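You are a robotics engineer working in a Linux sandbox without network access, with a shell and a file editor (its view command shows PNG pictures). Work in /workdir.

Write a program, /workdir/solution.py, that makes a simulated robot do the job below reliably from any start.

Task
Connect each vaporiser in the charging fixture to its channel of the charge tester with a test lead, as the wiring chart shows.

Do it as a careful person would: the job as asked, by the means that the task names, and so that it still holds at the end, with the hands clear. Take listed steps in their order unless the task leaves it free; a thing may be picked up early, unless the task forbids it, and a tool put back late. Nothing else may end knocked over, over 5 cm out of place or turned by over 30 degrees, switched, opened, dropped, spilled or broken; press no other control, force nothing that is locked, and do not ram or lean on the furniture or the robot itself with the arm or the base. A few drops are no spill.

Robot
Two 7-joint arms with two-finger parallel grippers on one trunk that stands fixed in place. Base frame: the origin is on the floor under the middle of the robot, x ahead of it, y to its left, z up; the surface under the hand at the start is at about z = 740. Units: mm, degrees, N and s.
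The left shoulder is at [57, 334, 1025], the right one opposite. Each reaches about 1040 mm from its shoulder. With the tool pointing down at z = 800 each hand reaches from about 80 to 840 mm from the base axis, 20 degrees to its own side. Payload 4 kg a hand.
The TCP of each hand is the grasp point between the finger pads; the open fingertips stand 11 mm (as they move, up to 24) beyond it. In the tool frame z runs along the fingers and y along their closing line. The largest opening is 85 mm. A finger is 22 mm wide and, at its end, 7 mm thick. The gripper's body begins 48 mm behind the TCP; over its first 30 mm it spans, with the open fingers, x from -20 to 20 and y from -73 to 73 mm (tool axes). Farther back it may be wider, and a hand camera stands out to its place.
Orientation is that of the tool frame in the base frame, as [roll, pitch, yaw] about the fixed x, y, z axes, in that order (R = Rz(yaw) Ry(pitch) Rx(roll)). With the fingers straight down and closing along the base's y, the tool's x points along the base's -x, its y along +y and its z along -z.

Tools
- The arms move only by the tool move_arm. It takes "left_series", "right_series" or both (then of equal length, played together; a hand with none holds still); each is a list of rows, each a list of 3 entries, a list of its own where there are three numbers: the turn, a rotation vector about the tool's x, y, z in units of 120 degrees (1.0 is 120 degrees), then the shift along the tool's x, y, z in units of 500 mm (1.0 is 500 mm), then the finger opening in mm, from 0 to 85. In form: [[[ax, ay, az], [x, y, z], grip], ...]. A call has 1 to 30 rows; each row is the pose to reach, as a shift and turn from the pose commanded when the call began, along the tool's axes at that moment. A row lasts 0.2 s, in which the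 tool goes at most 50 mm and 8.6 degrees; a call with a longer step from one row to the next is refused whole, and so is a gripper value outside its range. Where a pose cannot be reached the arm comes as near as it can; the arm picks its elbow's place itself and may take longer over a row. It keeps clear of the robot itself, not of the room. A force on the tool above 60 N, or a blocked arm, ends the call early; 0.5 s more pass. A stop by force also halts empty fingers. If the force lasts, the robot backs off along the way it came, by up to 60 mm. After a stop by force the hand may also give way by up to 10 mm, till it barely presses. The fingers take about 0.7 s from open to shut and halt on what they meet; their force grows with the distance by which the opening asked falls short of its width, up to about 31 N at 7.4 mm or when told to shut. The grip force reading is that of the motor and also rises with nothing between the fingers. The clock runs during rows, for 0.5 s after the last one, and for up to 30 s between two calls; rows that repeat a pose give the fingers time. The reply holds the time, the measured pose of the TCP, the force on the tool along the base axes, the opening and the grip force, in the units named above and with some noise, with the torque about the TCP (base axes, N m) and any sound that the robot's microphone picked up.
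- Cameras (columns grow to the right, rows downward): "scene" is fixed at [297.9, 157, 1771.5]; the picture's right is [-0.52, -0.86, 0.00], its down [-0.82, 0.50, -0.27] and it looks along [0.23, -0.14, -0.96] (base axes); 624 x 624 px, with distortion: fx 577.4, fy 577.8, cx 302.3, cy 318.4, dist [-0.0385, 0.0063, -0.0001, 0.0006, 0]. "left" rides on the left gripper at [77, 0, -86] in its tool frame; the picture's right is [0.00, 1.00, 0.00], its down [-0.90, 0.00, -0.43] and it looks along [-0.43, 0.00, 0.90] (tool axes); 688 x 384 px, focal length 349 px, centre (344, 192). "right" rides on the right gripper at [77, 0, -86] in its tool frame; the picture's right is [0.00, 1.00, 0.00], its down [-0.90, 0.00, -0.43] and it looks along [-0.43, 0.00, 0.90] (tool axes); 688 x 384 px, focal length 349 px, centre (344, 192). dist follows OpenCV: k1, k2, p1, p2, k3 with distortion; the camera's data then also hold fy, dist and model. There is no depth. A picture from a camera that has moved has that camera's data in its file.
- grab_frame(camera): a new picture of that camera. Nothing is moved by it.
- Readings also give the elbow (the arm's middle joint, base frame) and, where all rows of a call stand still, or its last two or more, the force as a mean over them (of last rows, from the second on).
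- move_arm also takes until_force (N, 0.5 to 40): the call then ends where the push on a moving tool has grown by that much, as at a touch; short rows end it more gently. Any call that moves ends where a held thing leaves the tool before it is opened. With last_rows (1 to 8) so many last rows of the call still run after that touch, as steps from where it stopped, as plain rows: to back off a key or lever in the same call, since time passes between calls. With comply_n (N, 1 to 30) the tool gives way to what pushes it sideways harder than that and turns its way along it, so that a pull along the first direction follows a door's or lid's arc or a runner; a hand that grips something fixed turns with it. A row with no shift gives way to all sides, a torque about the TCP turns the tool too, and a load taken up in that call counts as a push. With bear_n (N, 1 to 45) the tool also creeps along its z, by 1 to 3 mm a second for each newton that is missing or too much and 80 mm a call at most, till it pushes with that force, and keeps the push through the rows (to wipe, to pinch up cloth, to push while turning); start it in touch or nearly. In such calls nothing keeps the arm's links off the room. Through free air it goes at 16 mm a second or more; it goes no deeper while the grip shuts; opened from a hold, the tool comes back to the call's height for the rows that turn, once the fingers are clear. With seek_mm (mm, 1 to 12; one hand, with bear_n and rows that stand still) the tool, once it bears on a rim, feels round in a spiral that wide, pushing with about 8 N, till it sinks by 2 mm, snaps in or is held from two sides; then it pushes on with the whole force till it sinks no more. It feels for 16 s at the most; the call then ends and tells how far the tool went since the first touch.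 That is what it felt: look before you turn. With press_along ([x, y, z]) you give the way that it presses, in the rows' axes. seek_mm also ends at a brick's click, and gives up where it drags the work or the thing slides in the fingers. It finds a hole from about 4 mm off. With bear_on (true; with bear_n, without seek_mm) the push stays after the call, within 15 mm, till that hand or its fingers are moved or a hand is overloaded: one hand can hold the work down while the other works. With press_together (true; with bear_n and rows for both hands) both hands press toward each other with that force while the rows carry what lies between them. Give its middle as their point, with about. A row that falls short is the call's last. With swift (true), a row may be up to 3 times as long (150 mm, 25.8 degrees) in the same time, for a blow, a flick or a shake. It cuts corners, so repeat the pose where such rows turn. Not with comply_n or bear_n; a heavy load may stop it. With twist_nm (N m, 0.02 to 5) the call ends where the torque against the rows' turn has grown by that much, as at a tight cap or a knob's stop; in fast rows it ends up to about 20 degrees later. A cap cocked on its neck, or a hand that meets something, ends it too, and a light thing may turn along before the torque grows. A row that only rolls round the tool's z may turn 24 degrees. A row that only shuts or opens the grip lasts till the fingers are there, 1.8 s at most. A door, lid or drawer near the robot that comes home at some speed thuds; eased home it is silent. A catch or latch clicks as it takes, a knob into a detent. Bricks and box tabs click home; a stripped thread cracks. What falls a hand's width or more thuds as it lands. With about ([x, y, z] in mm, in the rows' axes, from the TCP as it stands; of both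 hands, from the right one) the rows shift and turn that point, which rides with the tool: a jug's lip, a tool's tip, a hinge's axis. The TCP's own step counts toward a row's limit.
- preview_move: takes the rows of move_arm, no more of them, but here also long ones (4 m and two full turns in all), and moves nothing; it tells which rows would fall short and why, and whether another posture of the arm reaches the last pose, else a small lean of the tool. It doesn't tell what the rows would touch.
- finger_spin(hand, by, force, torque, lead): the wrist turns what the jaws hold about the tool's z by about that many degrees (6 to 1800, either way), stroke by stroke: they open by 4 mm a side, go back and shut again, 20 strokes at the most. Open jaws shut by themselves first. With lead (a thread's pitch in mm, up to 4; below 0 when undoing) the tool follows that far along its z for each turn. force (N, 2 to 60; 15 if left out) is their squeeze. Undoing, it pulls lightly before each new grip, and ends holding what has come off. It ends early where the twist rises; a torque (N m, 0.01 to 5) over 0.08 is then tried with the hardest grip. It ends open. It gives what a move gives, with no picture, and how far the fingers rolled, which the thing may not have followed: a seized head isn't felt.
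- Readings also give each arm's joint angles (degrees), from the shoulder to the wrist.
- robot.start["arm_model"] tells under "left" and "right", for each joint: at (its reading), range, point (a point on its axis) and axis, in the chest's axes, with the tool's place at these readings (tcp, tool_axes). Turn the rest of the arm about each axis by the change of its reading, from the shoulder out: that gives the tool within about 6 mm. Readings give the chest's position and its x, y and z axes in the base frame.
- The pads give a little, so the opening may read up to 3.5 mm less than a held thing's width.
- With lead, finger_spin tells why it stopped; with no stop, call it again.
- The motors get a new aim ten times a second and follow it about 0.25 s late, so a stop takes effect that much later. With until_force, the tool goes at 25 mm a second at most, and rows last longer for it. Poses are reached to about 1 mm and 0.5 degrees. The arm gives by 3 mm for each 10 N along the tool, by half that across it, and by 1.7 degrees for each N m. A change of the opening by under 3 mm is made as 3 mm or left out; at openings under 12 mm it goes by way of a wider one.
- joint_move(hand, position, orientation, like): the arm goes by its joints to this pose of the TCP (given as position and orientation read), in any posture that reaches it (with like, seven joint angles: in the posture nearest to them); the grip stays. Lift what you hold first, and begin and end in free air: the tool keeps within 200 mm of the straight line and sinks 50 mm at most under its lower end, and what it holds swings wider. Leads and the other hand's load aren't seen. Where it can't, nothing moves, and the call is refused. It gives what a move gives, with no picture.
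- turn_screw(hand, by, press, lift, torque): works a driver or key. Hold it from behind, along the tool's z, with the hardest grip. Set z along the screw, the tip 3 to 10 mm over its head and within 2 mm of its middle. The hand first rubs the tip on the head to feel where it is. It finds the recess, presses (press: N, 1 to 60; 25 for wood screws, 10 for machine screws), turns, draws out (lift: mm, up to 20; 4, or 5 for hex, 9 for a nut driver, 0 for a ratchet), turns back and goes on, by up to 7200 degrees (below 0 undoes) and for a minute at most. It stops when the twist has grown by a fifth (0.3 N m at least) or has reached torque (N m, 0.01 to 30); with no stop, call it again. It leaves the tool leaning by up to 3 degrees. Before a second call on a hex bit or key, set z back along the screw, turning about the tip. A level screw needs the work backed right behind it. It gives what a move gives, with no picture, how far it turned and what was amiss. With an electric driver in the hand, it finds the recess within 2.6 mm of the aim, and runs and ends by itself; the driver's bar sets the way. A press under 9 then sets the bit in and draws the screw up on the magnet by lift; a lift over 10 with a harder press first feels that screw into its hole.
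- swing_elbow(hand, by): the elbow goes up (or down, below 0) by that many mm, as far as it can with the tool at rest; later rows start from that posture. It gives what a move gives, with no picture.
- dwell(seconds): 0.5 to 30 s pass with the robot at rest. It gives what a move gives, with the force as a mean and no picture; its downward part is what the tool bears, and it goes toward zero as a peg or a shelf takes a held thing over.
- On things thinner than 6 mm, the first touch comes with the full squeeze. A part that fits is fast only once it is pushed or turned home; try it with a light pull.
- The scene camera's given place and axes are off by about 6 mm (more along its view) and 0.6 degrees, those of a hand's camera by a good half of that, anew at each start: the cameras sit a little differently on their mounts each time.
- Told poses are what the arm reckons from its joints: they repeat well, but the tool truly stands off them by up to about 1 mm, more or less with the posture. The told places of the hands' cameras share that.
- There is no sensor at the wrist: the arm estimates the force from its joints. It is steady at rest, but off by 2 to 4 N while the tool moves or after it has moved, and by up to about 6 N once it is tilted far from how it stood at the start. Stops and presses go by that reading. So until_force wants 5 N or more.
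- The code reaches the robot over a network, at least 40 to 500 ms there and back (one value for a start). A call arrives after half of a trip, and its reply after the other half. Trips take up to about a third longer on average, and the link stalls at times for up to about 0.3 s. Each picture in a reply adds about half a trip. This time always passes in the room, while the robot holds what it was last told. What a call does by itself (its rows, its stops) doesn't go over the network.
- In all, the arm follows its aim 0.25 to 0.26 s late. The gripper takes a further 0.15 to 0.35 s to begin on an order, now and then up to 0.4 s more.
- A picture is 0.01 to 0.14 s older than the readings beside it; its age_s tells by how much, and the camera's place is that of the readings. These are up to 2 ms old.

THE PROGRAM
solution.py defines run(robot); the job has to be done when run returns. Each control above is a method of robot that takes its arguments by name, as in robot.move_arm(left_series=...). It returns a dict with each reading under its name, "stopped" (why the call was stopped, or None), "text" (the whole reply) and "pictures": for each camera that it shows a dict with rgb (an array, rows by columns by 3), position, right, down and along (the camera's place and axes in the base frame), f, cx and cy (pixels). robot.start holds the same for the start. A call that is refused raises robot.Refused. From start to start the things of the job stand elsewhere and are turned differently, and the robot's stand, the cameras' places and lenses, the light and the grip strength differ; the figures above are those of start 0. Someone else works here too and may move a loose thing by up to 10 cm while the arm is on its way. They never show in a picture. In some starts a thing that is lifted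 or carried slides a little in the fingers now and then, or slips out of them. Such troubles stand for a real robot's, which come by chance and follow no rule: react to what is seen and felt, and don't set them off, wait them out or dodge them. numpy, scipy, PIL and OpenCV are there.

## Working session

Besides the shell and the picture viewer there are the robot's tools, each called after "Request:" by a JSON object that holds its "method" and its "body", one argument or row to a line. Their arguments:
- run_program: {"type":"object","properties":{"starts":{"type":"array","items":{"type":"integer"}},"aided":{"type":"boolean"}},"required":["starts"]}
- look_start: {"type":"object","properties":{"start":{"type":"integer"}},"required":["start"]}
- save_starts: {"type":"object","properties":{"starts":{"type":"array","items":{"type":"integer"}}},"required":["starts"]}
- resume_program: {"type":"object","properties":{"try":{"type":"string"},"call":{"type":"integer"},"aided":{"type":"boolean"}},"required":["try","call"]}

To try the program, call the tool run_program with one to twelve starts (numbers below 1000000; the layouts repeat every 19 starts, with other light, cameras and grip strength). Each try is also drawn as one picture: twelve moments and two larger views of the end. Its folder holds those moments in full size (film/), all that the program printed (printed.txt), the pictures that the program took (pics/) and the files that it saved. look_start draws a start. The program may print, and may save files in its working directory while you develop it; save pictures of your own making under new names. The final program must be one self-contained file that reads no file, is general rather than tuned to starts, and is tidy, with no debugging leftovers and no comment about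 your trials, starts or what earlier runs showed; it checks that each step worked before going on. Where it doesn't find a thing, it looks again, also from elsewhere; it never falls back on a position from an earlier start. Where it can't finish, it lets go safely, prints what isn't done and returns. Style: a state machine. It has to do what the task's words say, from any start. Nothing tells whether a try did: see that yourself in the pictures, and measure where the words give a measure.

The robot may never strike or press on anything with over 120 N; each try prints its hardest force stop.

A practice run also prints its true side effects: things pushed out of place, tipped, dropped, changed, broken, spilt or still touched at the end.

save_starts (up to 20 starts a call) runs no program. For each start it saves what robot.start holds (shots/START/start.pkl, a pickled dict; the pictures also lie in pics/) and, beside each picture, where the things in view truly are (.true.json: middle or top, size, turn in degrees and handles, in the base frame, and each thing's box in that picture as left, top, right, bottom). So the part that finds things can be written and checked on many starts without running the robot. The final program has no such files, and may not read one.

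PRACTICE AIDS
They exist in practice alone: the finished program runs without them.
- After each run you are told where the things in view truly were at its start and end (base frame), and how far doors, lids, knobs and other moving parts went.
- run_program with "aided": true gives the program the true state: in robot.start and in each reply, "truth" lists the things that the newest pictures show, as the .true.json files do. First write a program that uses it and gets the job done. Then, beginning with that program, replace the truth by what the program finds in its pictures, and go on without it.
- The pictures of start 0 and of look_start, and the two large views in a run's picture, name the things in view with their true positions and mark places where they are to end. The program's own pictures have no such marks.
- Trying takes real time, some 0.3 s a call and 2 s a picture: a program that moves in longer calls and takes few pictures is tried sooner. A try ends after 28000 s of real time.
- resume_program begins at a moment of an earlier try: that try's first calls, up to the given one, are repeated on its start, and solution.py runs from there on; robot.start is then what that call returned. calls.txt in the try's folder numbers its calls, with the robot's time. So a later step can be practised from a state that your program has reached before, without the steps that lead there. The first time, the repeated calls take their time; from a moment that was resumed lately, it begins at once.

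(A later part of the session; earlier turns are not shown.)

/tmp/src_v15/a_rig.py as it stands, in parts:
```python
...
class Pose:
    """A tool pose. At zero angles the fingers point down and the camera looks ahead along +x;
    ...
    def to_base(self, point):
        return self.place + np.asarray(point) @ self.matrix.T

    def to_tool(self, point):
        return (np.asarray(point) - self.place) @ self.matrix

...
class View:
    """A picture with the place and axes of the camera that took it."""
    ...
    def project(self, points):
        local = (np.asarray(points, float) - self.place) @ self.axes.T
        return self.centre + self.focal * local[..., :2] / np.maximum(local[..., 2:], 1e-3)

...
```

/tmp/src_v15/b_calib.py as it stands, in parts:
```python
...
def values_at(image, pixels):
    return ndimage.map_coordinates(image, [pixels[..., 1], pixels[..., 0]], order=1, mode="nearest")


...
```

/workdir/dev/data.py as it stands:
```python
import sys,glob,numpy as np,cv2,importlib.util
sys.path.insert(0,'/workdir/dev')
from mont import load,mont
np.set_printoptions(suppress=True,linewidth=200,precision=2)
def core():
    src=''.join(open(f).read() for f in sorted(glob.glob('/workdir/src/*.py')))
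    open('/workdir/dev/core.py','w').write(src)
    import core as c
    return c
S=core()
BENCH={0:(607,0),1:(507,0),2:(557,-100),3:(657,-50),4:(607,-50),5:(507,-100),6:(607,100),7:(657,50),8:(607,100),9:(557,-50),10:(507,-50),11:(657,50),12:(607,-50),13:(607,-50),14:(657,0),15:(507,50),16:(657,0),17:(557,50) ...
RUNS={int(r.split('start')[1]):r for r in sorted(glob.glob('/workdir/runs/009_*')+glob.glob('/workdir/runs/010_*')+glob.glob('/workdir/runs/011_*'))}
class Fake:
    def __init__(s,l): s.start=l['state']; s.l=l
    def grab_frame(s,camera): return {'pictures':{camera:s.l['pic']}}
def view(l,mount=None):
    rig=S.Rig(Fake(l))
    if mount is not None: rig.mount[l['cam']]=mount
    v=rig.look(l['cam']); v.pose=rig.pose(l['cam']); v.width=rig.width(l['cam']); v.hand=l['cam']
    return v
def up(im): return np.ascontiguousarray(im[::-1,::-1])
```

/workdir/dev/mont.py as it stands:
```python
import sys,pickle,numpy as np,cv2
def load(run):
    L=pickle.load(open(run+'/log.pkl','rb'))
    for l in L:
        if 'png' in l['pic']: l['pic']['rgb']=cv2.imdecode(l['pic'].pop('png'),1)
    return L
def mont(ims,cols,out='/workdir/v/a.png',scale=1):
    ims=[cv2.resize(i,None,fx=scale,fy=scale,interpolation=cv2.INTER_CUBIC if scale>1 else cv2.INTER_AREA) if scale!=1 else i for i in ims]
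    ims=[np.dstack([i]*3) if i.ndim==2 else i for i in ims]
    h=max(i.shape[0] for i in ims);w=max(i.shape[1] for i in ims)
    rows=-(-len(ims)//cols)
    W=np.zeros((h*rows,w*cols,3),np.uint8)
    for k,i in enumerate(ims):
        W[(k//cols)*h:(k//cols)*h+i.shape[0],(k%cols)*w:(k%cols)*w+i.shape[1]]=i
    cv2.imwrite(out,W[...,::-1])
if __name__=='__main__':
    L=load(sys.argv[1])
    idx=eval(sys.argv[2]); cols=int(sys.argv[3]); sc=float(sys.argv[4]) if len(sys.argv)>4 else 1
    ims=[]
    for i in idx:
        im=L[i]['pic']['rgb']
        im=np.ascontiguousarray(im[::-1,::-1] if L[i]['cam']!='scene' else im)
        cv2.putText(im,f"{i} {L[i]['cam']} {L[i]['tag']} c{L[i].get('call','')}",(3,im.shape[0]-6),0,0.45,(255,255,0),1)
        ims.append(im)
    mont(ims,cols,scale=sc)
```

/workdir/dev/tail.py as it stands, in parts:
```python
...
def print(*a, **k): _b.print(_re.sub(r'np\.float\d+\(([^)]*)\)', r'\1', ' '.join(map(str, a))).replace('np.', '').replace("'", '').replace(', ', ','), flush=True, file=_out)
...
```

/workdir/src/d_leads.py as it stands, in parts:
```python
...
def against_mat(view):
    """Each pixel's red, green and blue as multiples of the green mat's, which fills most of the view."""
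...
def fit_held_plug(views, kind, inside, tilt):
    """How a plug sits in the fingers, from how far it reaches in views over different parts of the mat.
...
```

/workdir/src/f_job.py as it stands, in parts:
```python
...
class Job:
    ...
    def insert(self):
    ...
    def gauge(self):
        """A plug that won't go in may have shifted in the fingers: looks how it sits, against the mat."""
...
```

```bash
cd /workdir && for s in 19 35; do echo "== $s"; grep -v "leads \[" runs/016_start$s/log.txt | grep -v "pick -> lift" | cut -c1-150 | head -75; done
```

```text
== 19
[15] 19s find_sockets -> read_wiring [([606.8,190.7,778.4],0.2),([606.5,-95.2,777.5],0.1)]
[29] 33s choose -> pick (True_,False_,[([555.0,225.8,764.3] y85 t0 r0,23.0,0),([518.9,-226.5,764.2] y-94 t0 r0,27.0,0)])
[42] 54s carry -> insert [([0.2,0.2,0.0],0,90),([0.7,0.5,1.3],-1,90)]
[44] 54s insert -> gauge 
    gauge small ([-1.5,0.0,22.6],-10.0) -> [-1.5,0.0,22.8] -2.4 ([0.3,-0.3,0.9],0,97)
[57] 68s insert -> gauge 
    gauge large ([-3.8,-0.0,21.9],8.0) -> [-2.4,0.0,14.9] -6.0 ([2.4,-0.2,-6.0],0,76)
    push large 0 0 False plug-socket [-22.5,1.1,0.3] tilt -8.2 [-2.1,-0.1,-1.1]
    push large 2 0 False plug-socket [-22.3,0.6,3.1] tilt -8.6 [-0.1,0.8,-1.3]
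    push large -2 0 False plug-socket [-22.3,0.5,-1.4] tilt -8.5 [-1.5,1.4,-2.9]
[78] 92s insert -> gauge 
    gauge large ([-2.4,0.0,14.9],-6.0) -> [-0.4,0.0,17.2] 14.7 ([5.3,0.6,-1.9],0,97)
    push large 0 0 False plug-socket [-11.7,0.2,-11.5] tilt 11.7 [-30.1,-2.1,-6.3]
    SHORT {right: ([586.4,-93.0,807.3] y-0 t17 r1,[574.7,-93.4,795.8] y0 t15 r0,[20.6,43.1,-11.8,95.3,32.0,30.3,125.4])}
    push large 0 1.8 False plug-socket [-11.7,2.3,-1.1] tilt 12.4 [-2.6,0.1,1.7]
    push large 0 -1.8 False plug-socket [-12.0,-1.2,1.1] tilt 12.7 [-1.7,-0.9,0.6]
    push large 3.5 0 False plug-socket [-11.7,0.4,5.1] tilt 12.6 [-1.2,-0.9,0.2]
    push large -3.5 0 False plug-socket [-11.7,-0.4,-2.6] tilt 12.6 [-3.1,-0.1,-0.3]
[113] 140s insert -> clear_up 
    set_down large [507.0,-231.0,743.8] anchor [565.1,94.5,779.3]
[117] 149s clear_up -> unplug 
   [128] move_arm stopped: None heard: pop
[129] 165s unplug -> clear_up 
    set_down small [475.0,236.0,743.3] anchor [493.5,-95.4,779.3]
[143] 181s choose -> pick (False,False_,[([471.7,234.1,764.3] y68 t0 r0,23.0,0)])
    take failed [small] [[-1.1,0.5,0.1]] widths [(23.1,84.8),(8.1,84.8),(22.9,84.8)]
[156] 199s pick -> clear_up ([([468.2,228.1,765.9] y66 t20 r0,23.0,0.8)],[22.9])
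[166] 206s choose -> pick (True_,False_,[([503.5,290.0,764.3] y90 t0 r0,23.0,0),([505.7,-164.0,767.1] y-89 t0 r0,27.0,9)])
[180] 228s carry -> insert [([-0.3,-0.9,1.0],0,90),([1.0,-0.4,0.7],0,90)]
[182] 228s insert -> gauge 
    gauge small ([-2.2,-0.0,20.6],0.0) -> [-2.3,0.0,20.6] 5.2 ([-0.0,-0.7,1.0],0,95)
[197] 244s insert -> gauge 
    gauge large ([-3.6,-0.0,23.6],0) -> [-3.7,0.0,23.7] 3.3 ([1.1,-0.2,2.1],0,94)
[224] 271s choose -> pick (False,False_,[([475.0,232.6,764.3] y61 t0 r0,23.0,0)])
    take failed [small] [[-0.1,-0.2,-0.3]] widths [(23.1,85.3),(8.1,85.3),(22.9,85.3)]
[237] 291s pick -> clear_up ([([476.4,237.2,765.0] y60 t-5 r0,23.0,0.8)],[22.9])
[250] 302s choose -> pick (True_,False_,[([436.5,212.3,764.3] y96 t0 r0,23.0,0),([470.9,-238.7,764.2] y-84 t0 r0,27.0,0)])
[264] 325s carry -> insert [([-0.3,0.1,1.1],0,90),([1.2,-0.1,1.4],0,90)]
[266] 325s insert -> gauge 
    gauge small ([-1.8,0.0,21.5],-5.0) -> [-1.8,0.0,21.6] 0.7 ([0.0,-0.4,1.5],0,96)
[281] 341s insert -> gauge 
    gauge large ([-4.1,0.0,22.2],8.0) -> [-4.2,0.0,17.3] -6.0 ([1.2,0.4,-4.5],0,76)
    push large 0 0 False plug-socket [-21.8,0.4,1.1] tilt -8.2 [-0.5,-0.2,-1.4]
    push large 2 0 False plug-socket [-21.6,0.3,2.7] tilt -8.5 [-2.5,0.7,-0.3]
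    push large -2 0 False plug-socket [-21.9,0.8,-0.6] tilt -8.3 [-2.1,-0.1,-1.0]
[306] 368s insert -> gauge 
    gauge large ([-4.2,0.0,17.3],-6.0) -> [-2.5,0.0,19.4] 14.4 ([3.0,0.5,-1.0],0,96)
[331] 393s choose -> pick (True_,False_,[([478.4,228.7,764.3] y58 t0 r0,23.0,0)])
    take failed [small] [[0.3,0.3,0.1]] widths [(23.1,84.8),(8.1,84.8),(22.9,84.8)]
[343] 413s pick -> clear_up ([([481.3,236.9,765.5] y56 t-10 r0,23.0,0.8)],[22.9])
[356] 425s choose -> pick (False,False_,[([481.4,229.6,764.3] y54 t0 r0,23.0,0)])
    take failed [small] [[0.5,0.6,0.2]] widths [(23.1,84.8),(8.1,84.8),(22.9,84.8)]
[367] 442s pick -> clear_up ([([478.0,226.7,765.7] y54 t14 r0,23.0,0.81)],[22.9])
[380] 453s choose -> pick (False,False_,[([484.7,228.0,764.3] y52 t0 r0,23.0,0)])
    take failed [small] [[-0.2,-0.4,0.1]] widths [(23.1,84.8),(8.1,84.8),(22.9,84.8)]
[393] 473s pick -> clear_up ([([479.5,223.7,765.9] y51 t20 r0,23.0,0.81)],[22.9])
[406] 485s choose -> pick (False_,False_,[([488.6,225.1,764.3] y50 t0 r0,23.0,0)])
    take failed [small] [[0.2,-0.2,-0.2]] widths [(22.9,84.8),(8.1,84.8),(22.9,84.8)]
[418] 502s pick -> clear_up ([([486.7,226.4,765.3] y49 t8 r0,23.0,0.81)],[22.9])
[431] 512s choose -> pick (False,False_,[([490.7,224.7,764.3] y46 t0 r0,23.0,0)])
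    take failed [small] [[0.2,-0.2,0.1]] widths [(23.1,84.8),(8.1,84.8),(22.9,84.8)]
[443] 529s pick -> clear_up ([([489.4,224.4,765.3] y47 t8 r0,23.0,0.82)],[22.9])
[456] 541s choose -> pick (False,False_,[([494.2,222.3,764.3] y44 t0 r0,23.0,0)])
    take failed [small] [[0.4,-0.4,0.0]] widths [(23.1,84.8),(8.1,84.8),(22.9,84.8)]
[467] 558s pick -> clear_up ([([494.5,224.6,764.3] y45 t0 r0,23.0,0.8)],[22.9])
[480] 568s choose -> pick (False_,False_,[([496.8,220.7,764.3] y42 t0 r0,23.0,0)])
    take failed [small] [[0.5,0.3,0.3]] widths [(22.9,84.8),(8.1,84.8),(22.9,84.8)]
[491] 586s pick -> clear_up ([([500.4,224.9,765.5] y41 t-10 r0,23.0,0.81)],[22.9])
[504] 596s choose -> pick (False,False_,[([498.5,218.3,764.3] y38 t0 r0,23.0,0)])
    take failed [small] [[-0.1,0.2,0.2]] widths [(23.1,84.8),(8.1,84.8),(22.9,84.8)]
[515] 614s pick -> clear_up ([([497.0,217.4,765.3] y39 t8 r0,23.0,0.83)],[22.9])
[528] 625s choose -> pick (False,False_,[([501.6,215.6,764.3] y38 t0 r0,23.0,0)])
    take failed [small] [[0.2,0.4,0.3]] widths [(22.9,84.8),(8.1,84.8),(22.9,84.8)]
[537] 641s pick -> clear_up ([([498.2,215.0,765.7] y37 t14 r0,23.0,0.81)],[22.9])
real 820
== 35
[15] 19s find_sockets -> read_wiring [([655.9,189.5,778.4],-0.0),([656.7,-93.6,778.4],0.1)]
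[27] 34s choose -> pick (True_,False_,[([541.0,208.3,764.7] y96 t0 r0,23.0,0),([591.1,-240.4,764.7] y-83 t0 r0,27.0,0)])
[41] 58s carry -> insert [([0.5,0.2,-0.0],1,90),([1.2,-0.7,0.3],0,90)]
[43] 58s insert -> gauge 
    gauge small ([-2.3,0.0,21.9],-5.0) -> [-2.6,0.0,21.6] 1.2 ([1.0,0.7,1.1],0,96)
[58] 76s insert -> gauge 
    gauge large ([-4.4,-0.0,21.9],8.0) -> [-4.1,0.0,17.6] -6.0 ([0.2,-0.1,-4.8],0,80)
    push large 0 0 False plug-socket [-20.9,0.9,0.0] tilt -8.3 [-2.9,-2.1,0.7]
    push large 2 0 False plug-socket [-20.5,1.4,1.5] tilt -8.4 [-2.2,-3.0,0.1]
    push large -2 0 False plug-socket [-20.2,0.8,-2.3] tilt -8.0 [-3.2,-2.3,-0.2]
[83] 107s insert -> gauge 
    gauge large ([-4.1,0.0,17.6],-6.0) -> [-1.7,0.0,20.3] 7.7 ([2.3,-0.7,-0.9],0,95)
[110] 137s choose -> pick (True_,False_,[([474.8,173.3,764.7] y93 t0 r0,23.0,0),([515.1,-276.4,764.7] y-84 t0 r0,27.0,0)])
[124] 162s carry -> insert [([0.9,0.7,0.2],0,90),([0.0,-0.8,0.2],-1,90)]
[126] 162s insert -> gauge 
    gauge small ([-1.2,-0.0,21.2],0.0) -> [-1.6,0.0,20.9] 4.4 ([0.5,1.0,-0.4],0,99)
[141] 180s insert -> gauge 
    gauge large ([-3.9,-0.0,24.3],14.0) -> [-3.9,0.0,24.3] 11.3 ([0.6,-1.6,0.4],-1,88)
[168] 209s choose -> pick (True_,False_,[([518.3,135.3,764.7] y94 t0 r0,23.0,0),([408.5,-292.6,764.7] y-108 t0 r0,27.0,0)])
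[182] 231s carry -> insert [([0.2,1.5,1.2],0,87),([1.3,-0.9,0.6],0,90)]
[184] 231s insert -> gauge 
    gauge small ([-2.1,0.0,20.7],0.0) -> [-2.3,0.0,20.6] 8.0 ([-0.8,0.3,1.5],0,95)
[199] 250s insert -> gauge 
    gauge large ([-3.1,-0.0,21.3],-10.0) -> [-3.2,0.0,21.3] -6.0 ([1.2,-0.1,0.4],0,94)
    push large 0 0 False plug-socket [-16.7,-0.0,0.2] tilt -6.7 [-6.6,-3.5,-1.3]
    push large 2 0 False plug-socket [-22.2,0.0,2.9] tilt -6.9 [-2.3,-1.9,1.6]
    push large -2 0 False plug-socket [-17.0,0.1,-0.3] tilt -6.6 [-5.4,-1.4,-3.1]
[224] 280s insert -> gauge 
    gauge large ([-3.2,0.0,21.3],-6.0) -> [-3.1,0.0,21.5] -5.6 ([0.9,-0.4,0.9],1,93)
    push large 0 0 False plug-socket [-15.7,-0.1,0.9] tilt -5.8 [-6.5,-3.7,0.6]
    push large 0 1.8 False plug-socket [-18.6,2.3,-2.3] tilt -8.3 [-3.4,-4.3,1.9]
    push large 0 -1.8 False plug-socket [-16.0,-0.6,-1.3] tilt -5.5 [-4.7,-2.4,2.7]
    push large 3.5 0 False plug-socket [-16.7,0.8,2.4] tilt -7.6 [-4.3,-4.8,2.5]
    push large -3.5 0 False plug-socket [-16.8,-0.6,-3.0] tilt -5.9 [-3.4,-3.0,1.8]
[258] 328s insert -> clear_up 
    set_down large [527.0,-189.0,744.2] anchor [613.9,189.6,779.7]
[262] 338s clear_up -> unplug 
   [274] move_arm stopped: None heard: pop
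[275] 356s unplug -> clear_up 
    set_down small [526.0,235.0,743.7] anchor [543.8,-135.9,779.7]
    DOUBT small [643.9,141.5,779.7]
[295] 378s choose -> pick (True_,False_,[([525.0,233.3,764.7] y90 t0 r0,23.0,0),([518.0,-188.7,764.7] y-53 t0 r0,27.0,0)])
[309] 401s carry -> insert [([-1.8,0.8,3.3],1,74),([0.4,-0.2,0.5],0,88)]
[311] 401s insert -> gauge 
    gauge small ([-2.4,0.0,22.6],8.0) -> [-2.8,0.0,22.3] 26.5 ([-3.2,0.4,2.7],0,93)
    push small 0 0 False plug-socket [-15.3,-0.6,0.4] tilt 25.6 [-1.7,-0.1,-0.7]
    push small 2 0 False plug-socket [-13.4,-0.6,1.3] tilt 25.4 [-2.2,-0.2,0.0]
    push small -2 0 False plug-socket [-7.6,-0.4,-5.9] tilt 24.5 [-22.6,0.1,2.6]
[334] 431s insert -> gauge 
    gauge small ([-2.8,0.0,22.3],26.503637664150347) -> [1.5,0.0,25.4] -4.8 ([-3.1,1.0,6.5],0,92)
    push small 0 0 False plug-socket [-14.1,-0.1,-1.1] tilt -8.4 [-34.8,-0.1,5.5]
    push small 0 1.8 False plug-socket [-13.8,1.2,0.4] tilt -8.5 [-32.3,1.1,7.9]
    push small 0 -1.8 False plug-socket [-13.8,-2.0,1.1] tilt -8.7 [-34.5,0.4,7.1]
    push small 3.5 0 False plug-socket [-13.2,0.7,5.5] tilt -8.8 [-32.2,0.3,10.5]
    push small -3.5 0 False plug-socket [-14.0,-0.3,-1.0] tilt -8.5 [-34.0,1.8,9.6]
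[369] 482s insert -> clear_up 
    set_down small [526.0,242.0,743.7] anchor [585.6,-136.7,844.1]
    set_down large [529.0,-186.0,744.2] anchor [526.0,242.0,743.7]
    DOUBT small [643.9,141.5,779.7]
[393] 513s choose -> pick (True_,False_,[([524.7,233.6,764.7] y67 t0 r0,23.0,0),([529.3,-183.8,764.7] y-90 t0 r0,27.0,0)])
[407] 535s carry -> insert [([-0.6,1.3,2.1],0,82),([3.9,-1.0,4.8],-1,72)]
[409] 535s insert -> gauge 
    gauge small ([-2.2,0.0,22.9],8.0) -> [-2.3,0.0,23.0] 18.3 ([-1.6,0.0,2.2],0,92)
[423] 552s insert -> gauge 
    gauge large ([-2.9,0.0,21.6],-5.0) -> [-6.0,0.0,18.3] 15.4 ([-0.2,-0.8,1.1],0,93)
    DOUBT small [643.9,141.5,779.7]
[453] 582s choose -> pick (True_,False_,[([388.8,234.6,764.7] y82 t0 r0,23.0,0),([394.2,-209.3,767.6] y-102 t0 r0,27.0,9)])
[467] 605s carry -> insert [([1.6,0.7,-0.5],1,94),([0.1,-1.6,0.9],-1,91)]
[469] 605s insert -> gauge 
    gauge small ([-2.5,-0.0,22.4],8.0) -> [-2.6,0.0,17.1] -6.0 ([1.0,1.0,-5.7],0,80)
    push small 0 0 False plug-socket [-14.6,-0.9,-0.3] tilt -8.5 [-1.8,0.1,-0.7]
    push small 2 0 False plug-socket [-13.2,-0.8,2.6] tilt -8.2 [-4.8,-0.8,0.8]
    push small -2 0 False plug-socket [-13.2,-0.3,-0.6] tilt -8.4 [-3.7,-1.0,-1.0]
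[493] 635s insert -> gauge 
    gauge small ([-2.6,0.0,17.1],-6.0) -> [2.3,0.0,22.4] 9.1 ([1.8,0.3,-0.1],0,99)
```

```bash
cd /workdir && cat > /tmp/g0.py <<'E'
from data import *
import pickle
items=[]
for r in sorted(glob.glob('runs/016_*')):
    L=load(r)
    for i,l in enumerate(L):
        if l['tag']=='dbg_gauge':
            h=l['cam']; k=S.SMALL if h=='left' else S.LARGE
            vs=[view(m,m['mount']) for m in L[i-3:i]]
            v=view(l,L[i-1]['mount']); p=v.pose
            c=[t for t in l['truth'] if t['name']==k.name+' plug']
            if not c: continue
            t=min(c,key=lambda t:np.linalg.norm(np.array(t['centre'])-p.place))
            if np.linalg.norm(np.array(t['centre'])-p.place)>35: continue
            items.append(dict(run=r[-7:],call=l['call'],small=k is S.SMALL,views=[(v.rgb,v.place,v.axes,v.focal,v.centre,np.r_[v.tool.place,v.tool.yaw,v.tool.tilt,v.tool.roll]) for v in vs],hold=L[i-1]['hold'],inside=p.to_tool(t['centre']),tilt=p.tilt-(t['tilt']-90)))
pickle.dump(items,open('dev/gauge.pkl','wb')); print(len(items))
E
./py /tmp/g0.py; cat > /tmp/g1.py <<'E'
from data import *
import pickle
I=pickle.load(open('dev/gauge.pkl','rb')); ims=[]
def views(it): return [S.View(*v[:5],S.Pose(v[5][:3],*v[5][3:]),20) for v in it['views']]
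err=[]
for it in I:
    k=S.SMALL if it['small'] else S.LARGE; vs=views(it)
    ins,t=S.fit_held_plug(vs,k,np.array(it['hold'][0]),it['hold'][1])
    err.append(t-max(it['tilt'],-6))
print(np.round(err))
order=np.argsort(err)
for j in list(order[:6])+list(order[len(I)//2:len(I)//2+3])+list(order[-3:]):
    it=I[j]; vs=views(it)
    tint=np.min([np.log(r/g) for r,g,_ in (cv2.split(S.against_mat(v)) for v in vs)],axis=0)
    a=up(vs[0].rgb)[50:190,310:380]; b=np.dstack([np.clip(up(tint)[50:190,310:380]*400,0,255).astype(np.uint8)]*3)
    im=cv2.resize(np.hstack([a,b]),None,fx=2.5,fy=2.5,interpolation=cv2.INTER_CUBIC); cv2.putText(im,f"{it['run']} {it['call']} t{it['tilt']:.0f} e{err[j]:.0f}",(3,14),0,0.5,(255,255,0),1); ims.append(im)
mont(ims,4)
E
./py /tmp/g1.py
```

```text
84
[  3. -14.   7.   6.   4.   6. -14.   6.   4.   3.   6.   4.   3.   3.   5.   0.   3.   4.  -6.   6.   3.   5.   0.   1.   2.  -7.   5.  -4.   3.   3.   7.  -0.   6.   3.   1.   4.   4.   3.   5.
   4.  -3. -26.   2.   6.   4.  35.  61.   4.   2.   5.   2.   2. -12.   6.   6. -12.   6.   5.  -1.   3.   3.   3. -16.   2.   6. -10.   5.  10.  -2.   5.   0.   1.   2.   1.   2.   3. -10.   9.
   3.   6. -10.   5.   5.   3.]
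```

View /workdir/v/a.png

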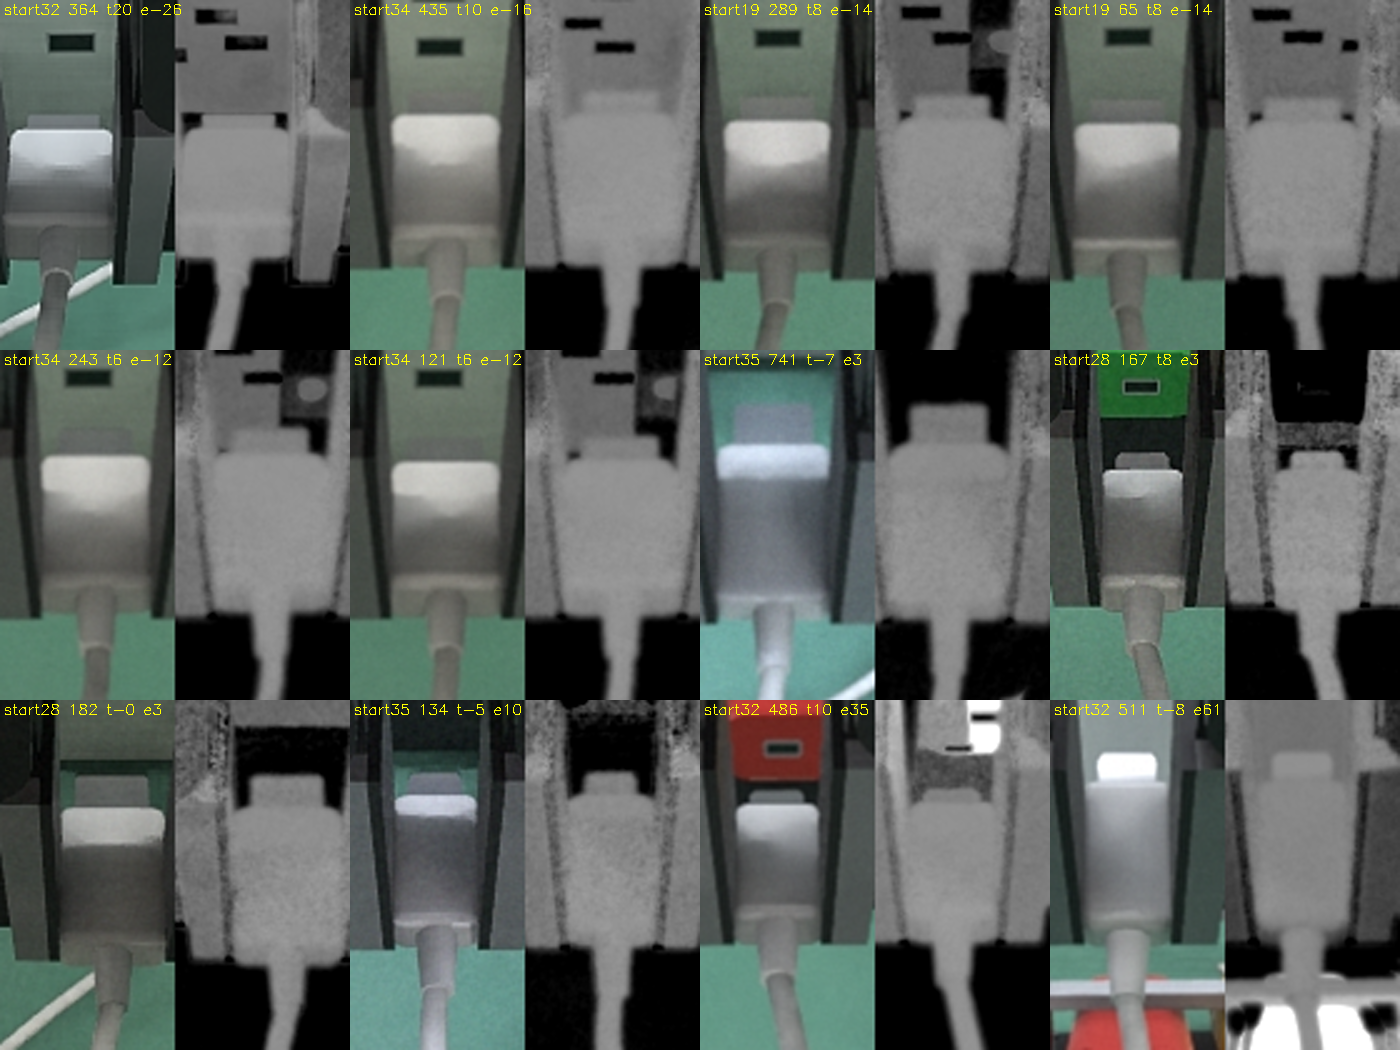

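```bash
cd /workdir && cat > /tmp/g2.py <<'E'
from data import *
import pickle
I=pickle.load(open('dev/gauge.pkl','rb'))
def views(it): return [S.View(*v[:5],S.Pose(v[5][:3],*v[5][3:]),20) for v in it['views']]
rows=[]
for it in I:
    kind=S.SMALL if it['small'] else S.LARGE; vs=views(it); inside=np.array(it['hold'][0])
    camera, steps = vs[0].tool.to_tool(vs[0].place), np.arange(0.0, 36.0, 0.25)
    tints = [np.log(red / green) for red, green, _ in (cv2.split(S.against_mat(view)) for view in vs)]
    def seen_end(way, lefts):
        points = inside + way * steps[:, None, None] * [-1.0, 0.0, 0.0] + np.multiply.outer(lefts, [0.0, 1.0, 0.0])
        tint = np.min([S.values_at(image, view.project(view.tool.to_base(points))) for view, image in zip(vs, tints)], axis=0).mean(axis=1)
        j=np.argmax(tint<0.5*np.median(tint[:24]))
        return way * steps[j], tint[min(j+8,len(tint)-1)], np.median(tint[:24])
    f=seen_end(1.0, [-1.5, 0.0, 1.5]); r=seen_end(-1.0, np.array([-1.0, 1.0]) * (kind.width / 2.0 - 2.0))
    half, rise = kind.length / 2.0, kind.height / 2.0
    corners = np.array([[half + kind.nose, 0.0, 1.8], [0.4 - half, 0.0, 0.4 - rise]])
    pts = it['inside']*[1,0,1] + corners @ S.Pose(inside, 0.0, it['tilt']).matrix
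    flat = inside[0]-(camera[0] + (pts[:, 0] - camera[0]) * (inside[2] - camera[2]) / (pts[:, 2] - camera[2]))
    rows.append([it['small'],vs[0].tool.tilt,it['tilt'],f[0]-flat[0],r[0]-flat[1],f[0]-r[0]-flat[0]+flat[1],f[1],r[1],f[2]])
R=np.array(rows,float); g=R[(R[:,6]<0.06)&(R[:,3]>-5)&(R[:,3]<5)]
for sm in (1,0):
    q=g[g[:,0]==sm]; q=q[np.argsort(q[:,2])]; print(q[:,1:]); print('median',np.median(q[:,3:6],0),'sd',q[:,3:6].std(0))
E
./py /tmp/g2.py
```

```text
[[ -5.2  -13.    -1.3    0.49  -1.78  -0.02  -0.     0.36]
 [-10.1  -10.4   -2.35   0.17  -2.52  -0.03  -0.     0.35]
 [-10.1   -9.6   -3.22  -0.52  -2.7   -0.02   0.     0.35]
 [-10.    -7.3   -1.42   0.5   -1.92  -0.02  -0.01   0.34]
 [ 26.3   -7.1   -2.54  -0.06  -2.48  -0.36  -0.01   0.38]
 [ -5.1   -5.3   -3.39  -0.62  -2.77  -0.01  -0.     0.34]
 [ -5.    -5.2   -1.73   0.34  -2.07  -0.03  -0.01   0.37]
 [ -5.    -5.1   -3.05  -0.62  -2.43  -0.01  -0.01   0.36]
 [ -4.9   -4.8   -3.94  -1.32  -2.62  -0.02   0.01   0.35]
 [ -0.    -4.8   -2.82   0.6   -3.42  -0.03  -0.02   0.35]
 [ -5.1   -2.5   -1.71   0.73  -2.44  -0.02  -0.     0.37]
 [ -4.8   -1.3   -2.28   0.09  -2.37  -0.03  -0.02   0.35]
 [ -0.4   -0.7   -3.38  -0.71  -2.68  -0.    -0.02   0.33]
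 [ -0.    -0.55  -1.85   0.66  -2.51   0.    -0.02   0.36]
 [  0.1   -0.39  -0.53   1.63  -2.16   0.01   0.     0.36]
 [  0.2   -0.1   -0.74   1.14  -1.88  -0.01  -0.02   0.37]
 [ -0.1    0.03  -2.58  -0.01  -2.57   0.    -0.01   0.37]
 [ -6.1    0.1   -4.01  -0.95  -3.05  -0.02  -0.01   0.33]
 [  0.1    0.1   -2.91  -0.22  -2.69   0.02  -0.02   0.35]
 [  0.1    2.8   -2.69  -0.01  -2.68  -0.04  -0.01   0.35]
 [ -4.9    3.4   -1.97   0.46  -2.44  -0.02  -0.01   0.34]
 [  8.1    8.4    0.41  -0.62   1.03  -0.33  -0.02   0.37]
 [ 13.8   14.    -2.05   0.55  -2.6   -0.29  -0.03   0.37]
 [ 24.4   14.1   -3.53  -1.06  -2.47  -0.39   0.     0.38]
 [ 20.    19.4   -2.28   0.55  -2.82  -0.56  -0.01   0.38]
 [ 20.    19.6   -2.54   0.32  -2.86  -0.59  -0.02   0.38]
 [  7.9   23.7   -2.66  -0.32  -2.35  -0.01  -0.02   0.36]
 [ 20.2   28.4   -2.09  -0.26  -1.82  -0.27  -0.03   0.37]]
median [-2.45  0.04 -2.5 ] sd [1.   0.67 0.75]
[[ -5.7  -10.7   -4.69  -2.05  -2.64  -0.01  -0.02   0.35]
 [-10.1  -10.1   -3.28  -1.36  -1.92  -0.    -0.01   0.37]
 [-10.1   -9.9   -1.89  -0.92  -0.97  -0.03   0.     0.36]
 [-10.1   -9.8   -3.78  -1.67  -2.12  -0.02  -0.02   0.36]
 [ -5.9   -8.8   -3.09  -1.25  -1.84  -0.01  -0.02   0.36]
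 [ -4.9   -6.9   -3.06  -1.5   -1.56  -0.02   0.     0.36]
 [ -5.    -4.9   -2.18  -0.66  -1.52   0.    -0.01   0.36]
 [ -4.9   -4.8   -2.43  -0.94  -1.49  -0.    -0.02   0.37]
 [ -5.    -4.7   -2.58  -1.08  -1.5   -0.    -0.02   0.36]
 [ -5.1   -4.6   -2.06  -0.54  -1.52  -0.01  -0.03   0.35]
 [ -6.2   -3.6   -2.39  -0.92  -1.47  -0.01  -0.01   0.36]
 [ -0.    -3.5   -3.39  -1.91  -1.48  -0.01  -0.02   0.36]
 [ -0.1   -0.8   -3.95  -1.89  -2.05  -0.01  -0.03   0.36]
 [ -0.2   -0.6   -2.22  -0.62  -1.59   0.01  -0.03   0.35]
 [ -0.1   -0.5   -4.51  -2.14  -2.38  -0.    -0.02   0.35]
 [ -0.    -0.4   -3.27  -1.67  -1.6   -0.05  -0.02   0.35]
 [  0.    -0.1   -3.28  -1.63  -1.65   0.02  -0.03   0.35]
 [  0.1    0.5   -1.87  -0.69  -1.18  -0.02  -0.02   0.35]
 [ -0.1    2.5   -2.52  -0.95  -1.57  -0.    -0.03   0.35]
 [ -6.1    2.9   -2.74  -1.06  -1.68  -0.01  -0.02   0.34]
 [ -5.9    4.6   -2.37  -0.92  -1.45  -0.03   0.01   0.33]
 [ -5.7    5.4   -2.93  -1.01  -1.92  -0.02  -0.01   0.34]
 [ -5.9    6.2   -3.04  -1.17  -1.87  -0.03  -0.02   0.35]
 [ -5.7    7.7   -4.31  -1.9   -2.41  -0.02  -0.01   0.33]
 [ -6.     8.4   -3.13  -1.01  -2.12  -0.03  -0.01   0.33]
 [  7.9    9.1    2.17  -1.42   3.59  -0.1   -0.01   0.36]
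 [  9.9    9.2   -1.3   -2.79   1.48  -0.1   -0.02   0.36]
 [ -5.4   10.4   -1.29  -0.26  -1.03  -0.03  -0.     0.34]
 [ -5.    12.4   -2.46  -0.3   -2.17  -0.02  -0.02   0.34]
 [ -6.1   20.5   -2.95  -1.25  -1.7   -0.02  -0.02   0.34]]
median [-2.83 -1.12 -1.59] sd [1.22 0.57 1.16]
```

```bash
cd /workdir && python3 - <<'E'
import glob,re
out={'small':[],'large':[]}
for f in sorted(glob.glob('runs/016_*/log.txt')):
    L=open(f).read().split('\n')
    for i,l in enumerate(L):
        m=re.match(r'\s+gauge (\w+) .* -> \[.*?\] (\S+) \(\[(.*?)\],(-?\d+),(\d+)\)',l)
        if m:
            n=L[i+1]; ok=not n.strip().startswith('push '+m[1]+' 0 0 False')
            x='' if ok else re.search(r'plug-socket \[(.*?),',n)[1]
            out[m[1]].append((float(m[2]),int(m[5])-90,float(m[3].split(',')[2]),'ok' if ok else x))
for k,v in out.items(): print(k,sorted(v))
E
grep -h "DOUBT\|take failed\|SHORT" runs/016_start{28,29,32,34}/log.txt | cut -c1-170 | sort | uniq -c | sort -rn | head -30
```

```text
small [(-6.0, -10, -5.7, '-14.6'), (-4.8, 2, 6.5, '-14.1'), (-3.8, 9, -1.3, 'ok'), (-3.3, 7, 0.8, 'ok'), (-2.4, 7, 0.9, 'ok'), (-1.3, 6, 0.8, 'ok'), (0.7, 6, 1.5, 'ok'), (0.9, 2, 0.9, '-13.8'), (0.9, 6, 0.3, 'ok'), (0.9, 6, 0.8, 'ok'), (1.2, 6, 1.1, 'ok'), (3.5, 5, 1.2, 'ok'), (3.5, 6, 0.6, 'ok'), (4.3, 4, 0.3, 'ok'), (4.4, 9, -0.4, 'ok'), (5.2, 5, 1.0, 'ok'), (5.3, -3, 0.1, 'ok'), (5.6, 6, 0.6, 'ok'), (5.7, 6, -0.7, 'ok'), (5.7, 6, 0.2, '-15.5'), (6.1, 6, 0.9, 'ok'), (7.2, 4, 1.7, 'ok'), (8.0, 5, 1.5, 'ok'), (9.1, 9, -0.1, 'ok'), (10.5, 7, -0.3, 'ok'), (11.7, 3, -0.1, 'ok'), (11.7, 4, -0.2, 'ok'), (11.7, 4, 0.9, 'ok'), (12.7, 3, 0.1, 'ok'), (13.8, 4, -0.4, 'ok'), (14.3, 0, -0.4, 'ok'), (18.1, 4, 2.4, '-8.3'), (18.3, 2, 2.2, 'ok'), (19.2, 5, 0.6, 'ok'), (22.8, 5, -0.1, 'ok'),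 (24.5, 5, 0.2, '-14.6'), (25.0, 5, 1.1, 'ok'), (26.5, 3, 2.7, '-15.3'), (30.7, 2, 1.6, 'ok'), (44.8, 35, 4.4, '-9.9'), (55.4, 53, 8.0, '-2.3')]
large [(-6.0, -26, -0.4, '-17.5'), (-6.0, -14, -6.0, '-22.5'), (-6.0, -14, -4.5, '-21.8'), (-6.0, -12, -6.2, '-21.8'), (-6.0, -12, -5.8, '-21.9'), (-6.0, -10, -6.4, '-21.9'), (-6.0, -10, -4.8, '-20.9'), (-6.0, 4, -0.8, '-15.9'), (-6.0, 4, 0.4, '-16.7'), (-5.8, 4, 0.8, '-15.5'), (-5.6, 3, 0.9, '-15.7'), (-5.5, -16, -1.3, '-20.8'), (-5.4, 5, 0.9, '-15.0'), (-2.9, 2, 1.2, 'ok'), (-2.8, 4, -0.2, 'ok'), (-1.8, 3, 0.2, 'ok'), (-1.6, 3, 0.1, 'ok'), (-1.4, 3, 0.0, 'ok'), (-0.4, 3, 0.6, 'ok'), (0.3, 4, 0.3, 'ok'), (2.3, -7, -0.3, '-21.1'), (2.5, 3, 0.7, 'ok'), (2.8, 3, 0.7, 'ok'), (2.9, 3, 0.4, 'ok'), (3.3, 4, 2.1, 'ok'), (3.4, 4, 0.7, 'ok'), (3.6, 3, -0.4, 'ok'), (5.4, 3, 0.7, 'ok'), (5.5, -4, 1.3, 'ok'), (7.7, 5, -0.9, 'ok'), (10.5, 6, -3.0, '-10.6'), (11.3, -2, 0.4, 'ok'), (11.3, 6, -2.0, 'ok'), (12.2, 6, -2.2, '-16.2'), (12.4, 2, 0.1, 'ok'), (13.0, -6, -0.8, '-22.3'), (13.2, -1, 0.5, 'ok'), (14.4, 6, -1.0, 'ok'), (14.7, 7, -1.9, '-11.7'), (15.4, 3, 1.1, 'ok'), (20.3, 0, 1.0, 'ok'), (20.4, 1, 1.9, 'ok'), (22.9, 2, 1.9, 'ok')]
      1     SHORT {right: ([458.0,-75.0,914.0] y-0 t12 r1,[440.4,-72.7,917.5] y0 t10 r-0,[46.5,23.7,12.9,104.8,2.1,41.5,143.2])}
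      1     SHORT {left: ([588.5,140.8,800.2] y-0 t20 r-1,[573.3,142.4,803.8] y0 t18 r0,[19.2,41.1,-6.4,102.2,31.9,21.5,128.6])}
      1     SHORT {left: ([540.6,236.2,844.4] y0 t56 r0,[515.6,236.5,862.6] y0 t55 r0,[23.5,43.6,1.3,144.9,-20.3,-63.3,175.6])}
      1     SHORT {left: ([501.1,236.4,866.1] y-0 t45 r0,[464.2,236.5,864.6] y0 t45 r0,[49.3,31.4,36.0,145.2,1.1,-34.1,154.5])}
      1     SHORT {left: ([500.1,193.3,844.4] y65 t56 r0,[477.4,168.2,781.6] y102 t55 r0,[88.6,93.8,95.9,98.3,-44.9,66.3,116.6])}
      1     SHORT {left: ([499.3,236.3,866.3] y-0 t45 r0,[449.2,246.5,864.6] y0 t45 r0,[41.2,29.3,24.4,145.2,-9.2,-34.8,165.7])}
      1     SHORT {left: ([499.2,239.2,868.0] y0 t45 r0,[515.6,236.5,862.6] y0 t55 r0,[32.6,27.9,13.2,144.9,-18.3,-35.8,175.5])}
      1     SHORT {left: ([497.0,238.6,867.0] y0 t45 r0,[469.2,261.5,864.6] y0 t45 r0,[33.0,27.6,13.3,144.8,-18.7,-35.0,175.8])}
```

```bash
cd /workdir && grep "leads \[" runs/016_start19/log.txt | cut -c1-200 | head -12; python3 - <<'E'
import sys; sys.path.insert(0,'dev')
from mont import *
L=load('runs/016_start19')
print([(i,l['call'],l['tag'][:4],l['cam'][0]) for i,l in enumerate(L) if 110<l['call']<150 or 340<l['call']<360])
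ims=[np.ascontiguousarray(l['pic']['rgb'][::-1,::-1]) for l in L if l['call'] in (136,137,139,140,142,143,145,358) ]
mont(ims,2)
E
```

```text
    leads [([(402,200,0.99),(356,-255,0.78)],False_),([(436,214,0.98),(472,-243,0.92)],True_),([(555,227,0.97),(518,-230,0.92)],True_),([(361,184,0.97),(434,-264,0.9)],False_),([(503,292,0.95),(505,-1
    leads [([(402,200,0.98),(356,-255,0.78)],False_),([(361,184,0.98),(434,-265,0.89)],False_),([(436,214,0.97),(472,-243,0.87)],True_),([(503,292,0.94),(505,-168,0.85)],True_),([(472,235,0.84)],False
    leads [([(402,200,0.99),(356,-255,0.97)],False_),([(503,292,0.97),(505,-168,0.83)],True_),([(361,184,0.97),(433,-265,0.89)],False_),([(436,214,0.94),(471,-243,0.91)],True_)]
    leads [([(402,200,0.99),(356,-255,0.97)],False_),([(362,184,0.97),(434,-265,0.88)],False_),([(436,214,0.95),(472,-243,0.87)],True_),([(475,234,0.81)],False)]
    leads [([(402,200,0.98),(356,-254,0.97)],False_),([(436,214,0.98),(471,-242,0.88)],True_),([(361,184,0.96),(433,-264,0.96)],False_),([(479,230,0.74),(366,356,0.65)],False_)]
    leads [([(402,200,0.99),(357,-255,0.97)],False_),([(362,184,0.97),(434,-265,0.96)],False_),([(479,230,0.76),(614,131,0.74)],True_)]
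    leads [([(361,184,0.98),(434,-265,0.91)],False_),([(402,200,0.97),(356,-254,0.83)],False_),([(482,231,0.82)],False)]
    leads [([(402,201,0.99),(356,-256,0.97)],False_),([(362,185,0.97),(434,-266,0.89)],False_),([(485,229,0.83)],False)]
    leads [([(402,200,0.99),(356,-255,0.98)],False_),([(361,185,0.96),(434,-265,0.97)],False_),([(489,226,0.67),(614,130,0.68)],False_)]
    leads [([(402,200,0.98),(356,-255,0.78)],False_),([(361,185,0.97),(434,-265,0.91)],False_),([(492,226,0.85)],False)]
    leads [([(402,200,0.99),(356,-255,0.97)],False_),([(361,185,0.96),(434,-265,0.9)],False_),([(495,223,0.82)],False)]
    leads [([(402,200,0.99),(356,-255,0.97)],False_),([(361,185,0.95),(434,-265,0.95)],False_),([(498,222,0.85),(614,130,0.7)],False_)]
[(31, 136, 'surv', 'l'), (32, 137, 'surv', 'r'), (33, 139, 'surv', 'l'), (34, 140, 'surv', 'r'), (35, 142, 'surv', 'l'), (36, 143, 'surv', 'r'), (37, 145, 'pick', 'l'), (98, 346, 'insp', 'l'), (99, 347, 'insp', 'r'), (100, 349, 'surv', 'l'), (101, 350, 'surv', 'r'), (102, 352, 'surv', 'l'), (103, 353, 'surv', 'r'), (104, 355, 'surv', 'l'), (105, 356, 'surv', 'r'), (106, 358, 'pick', 'l')]
```

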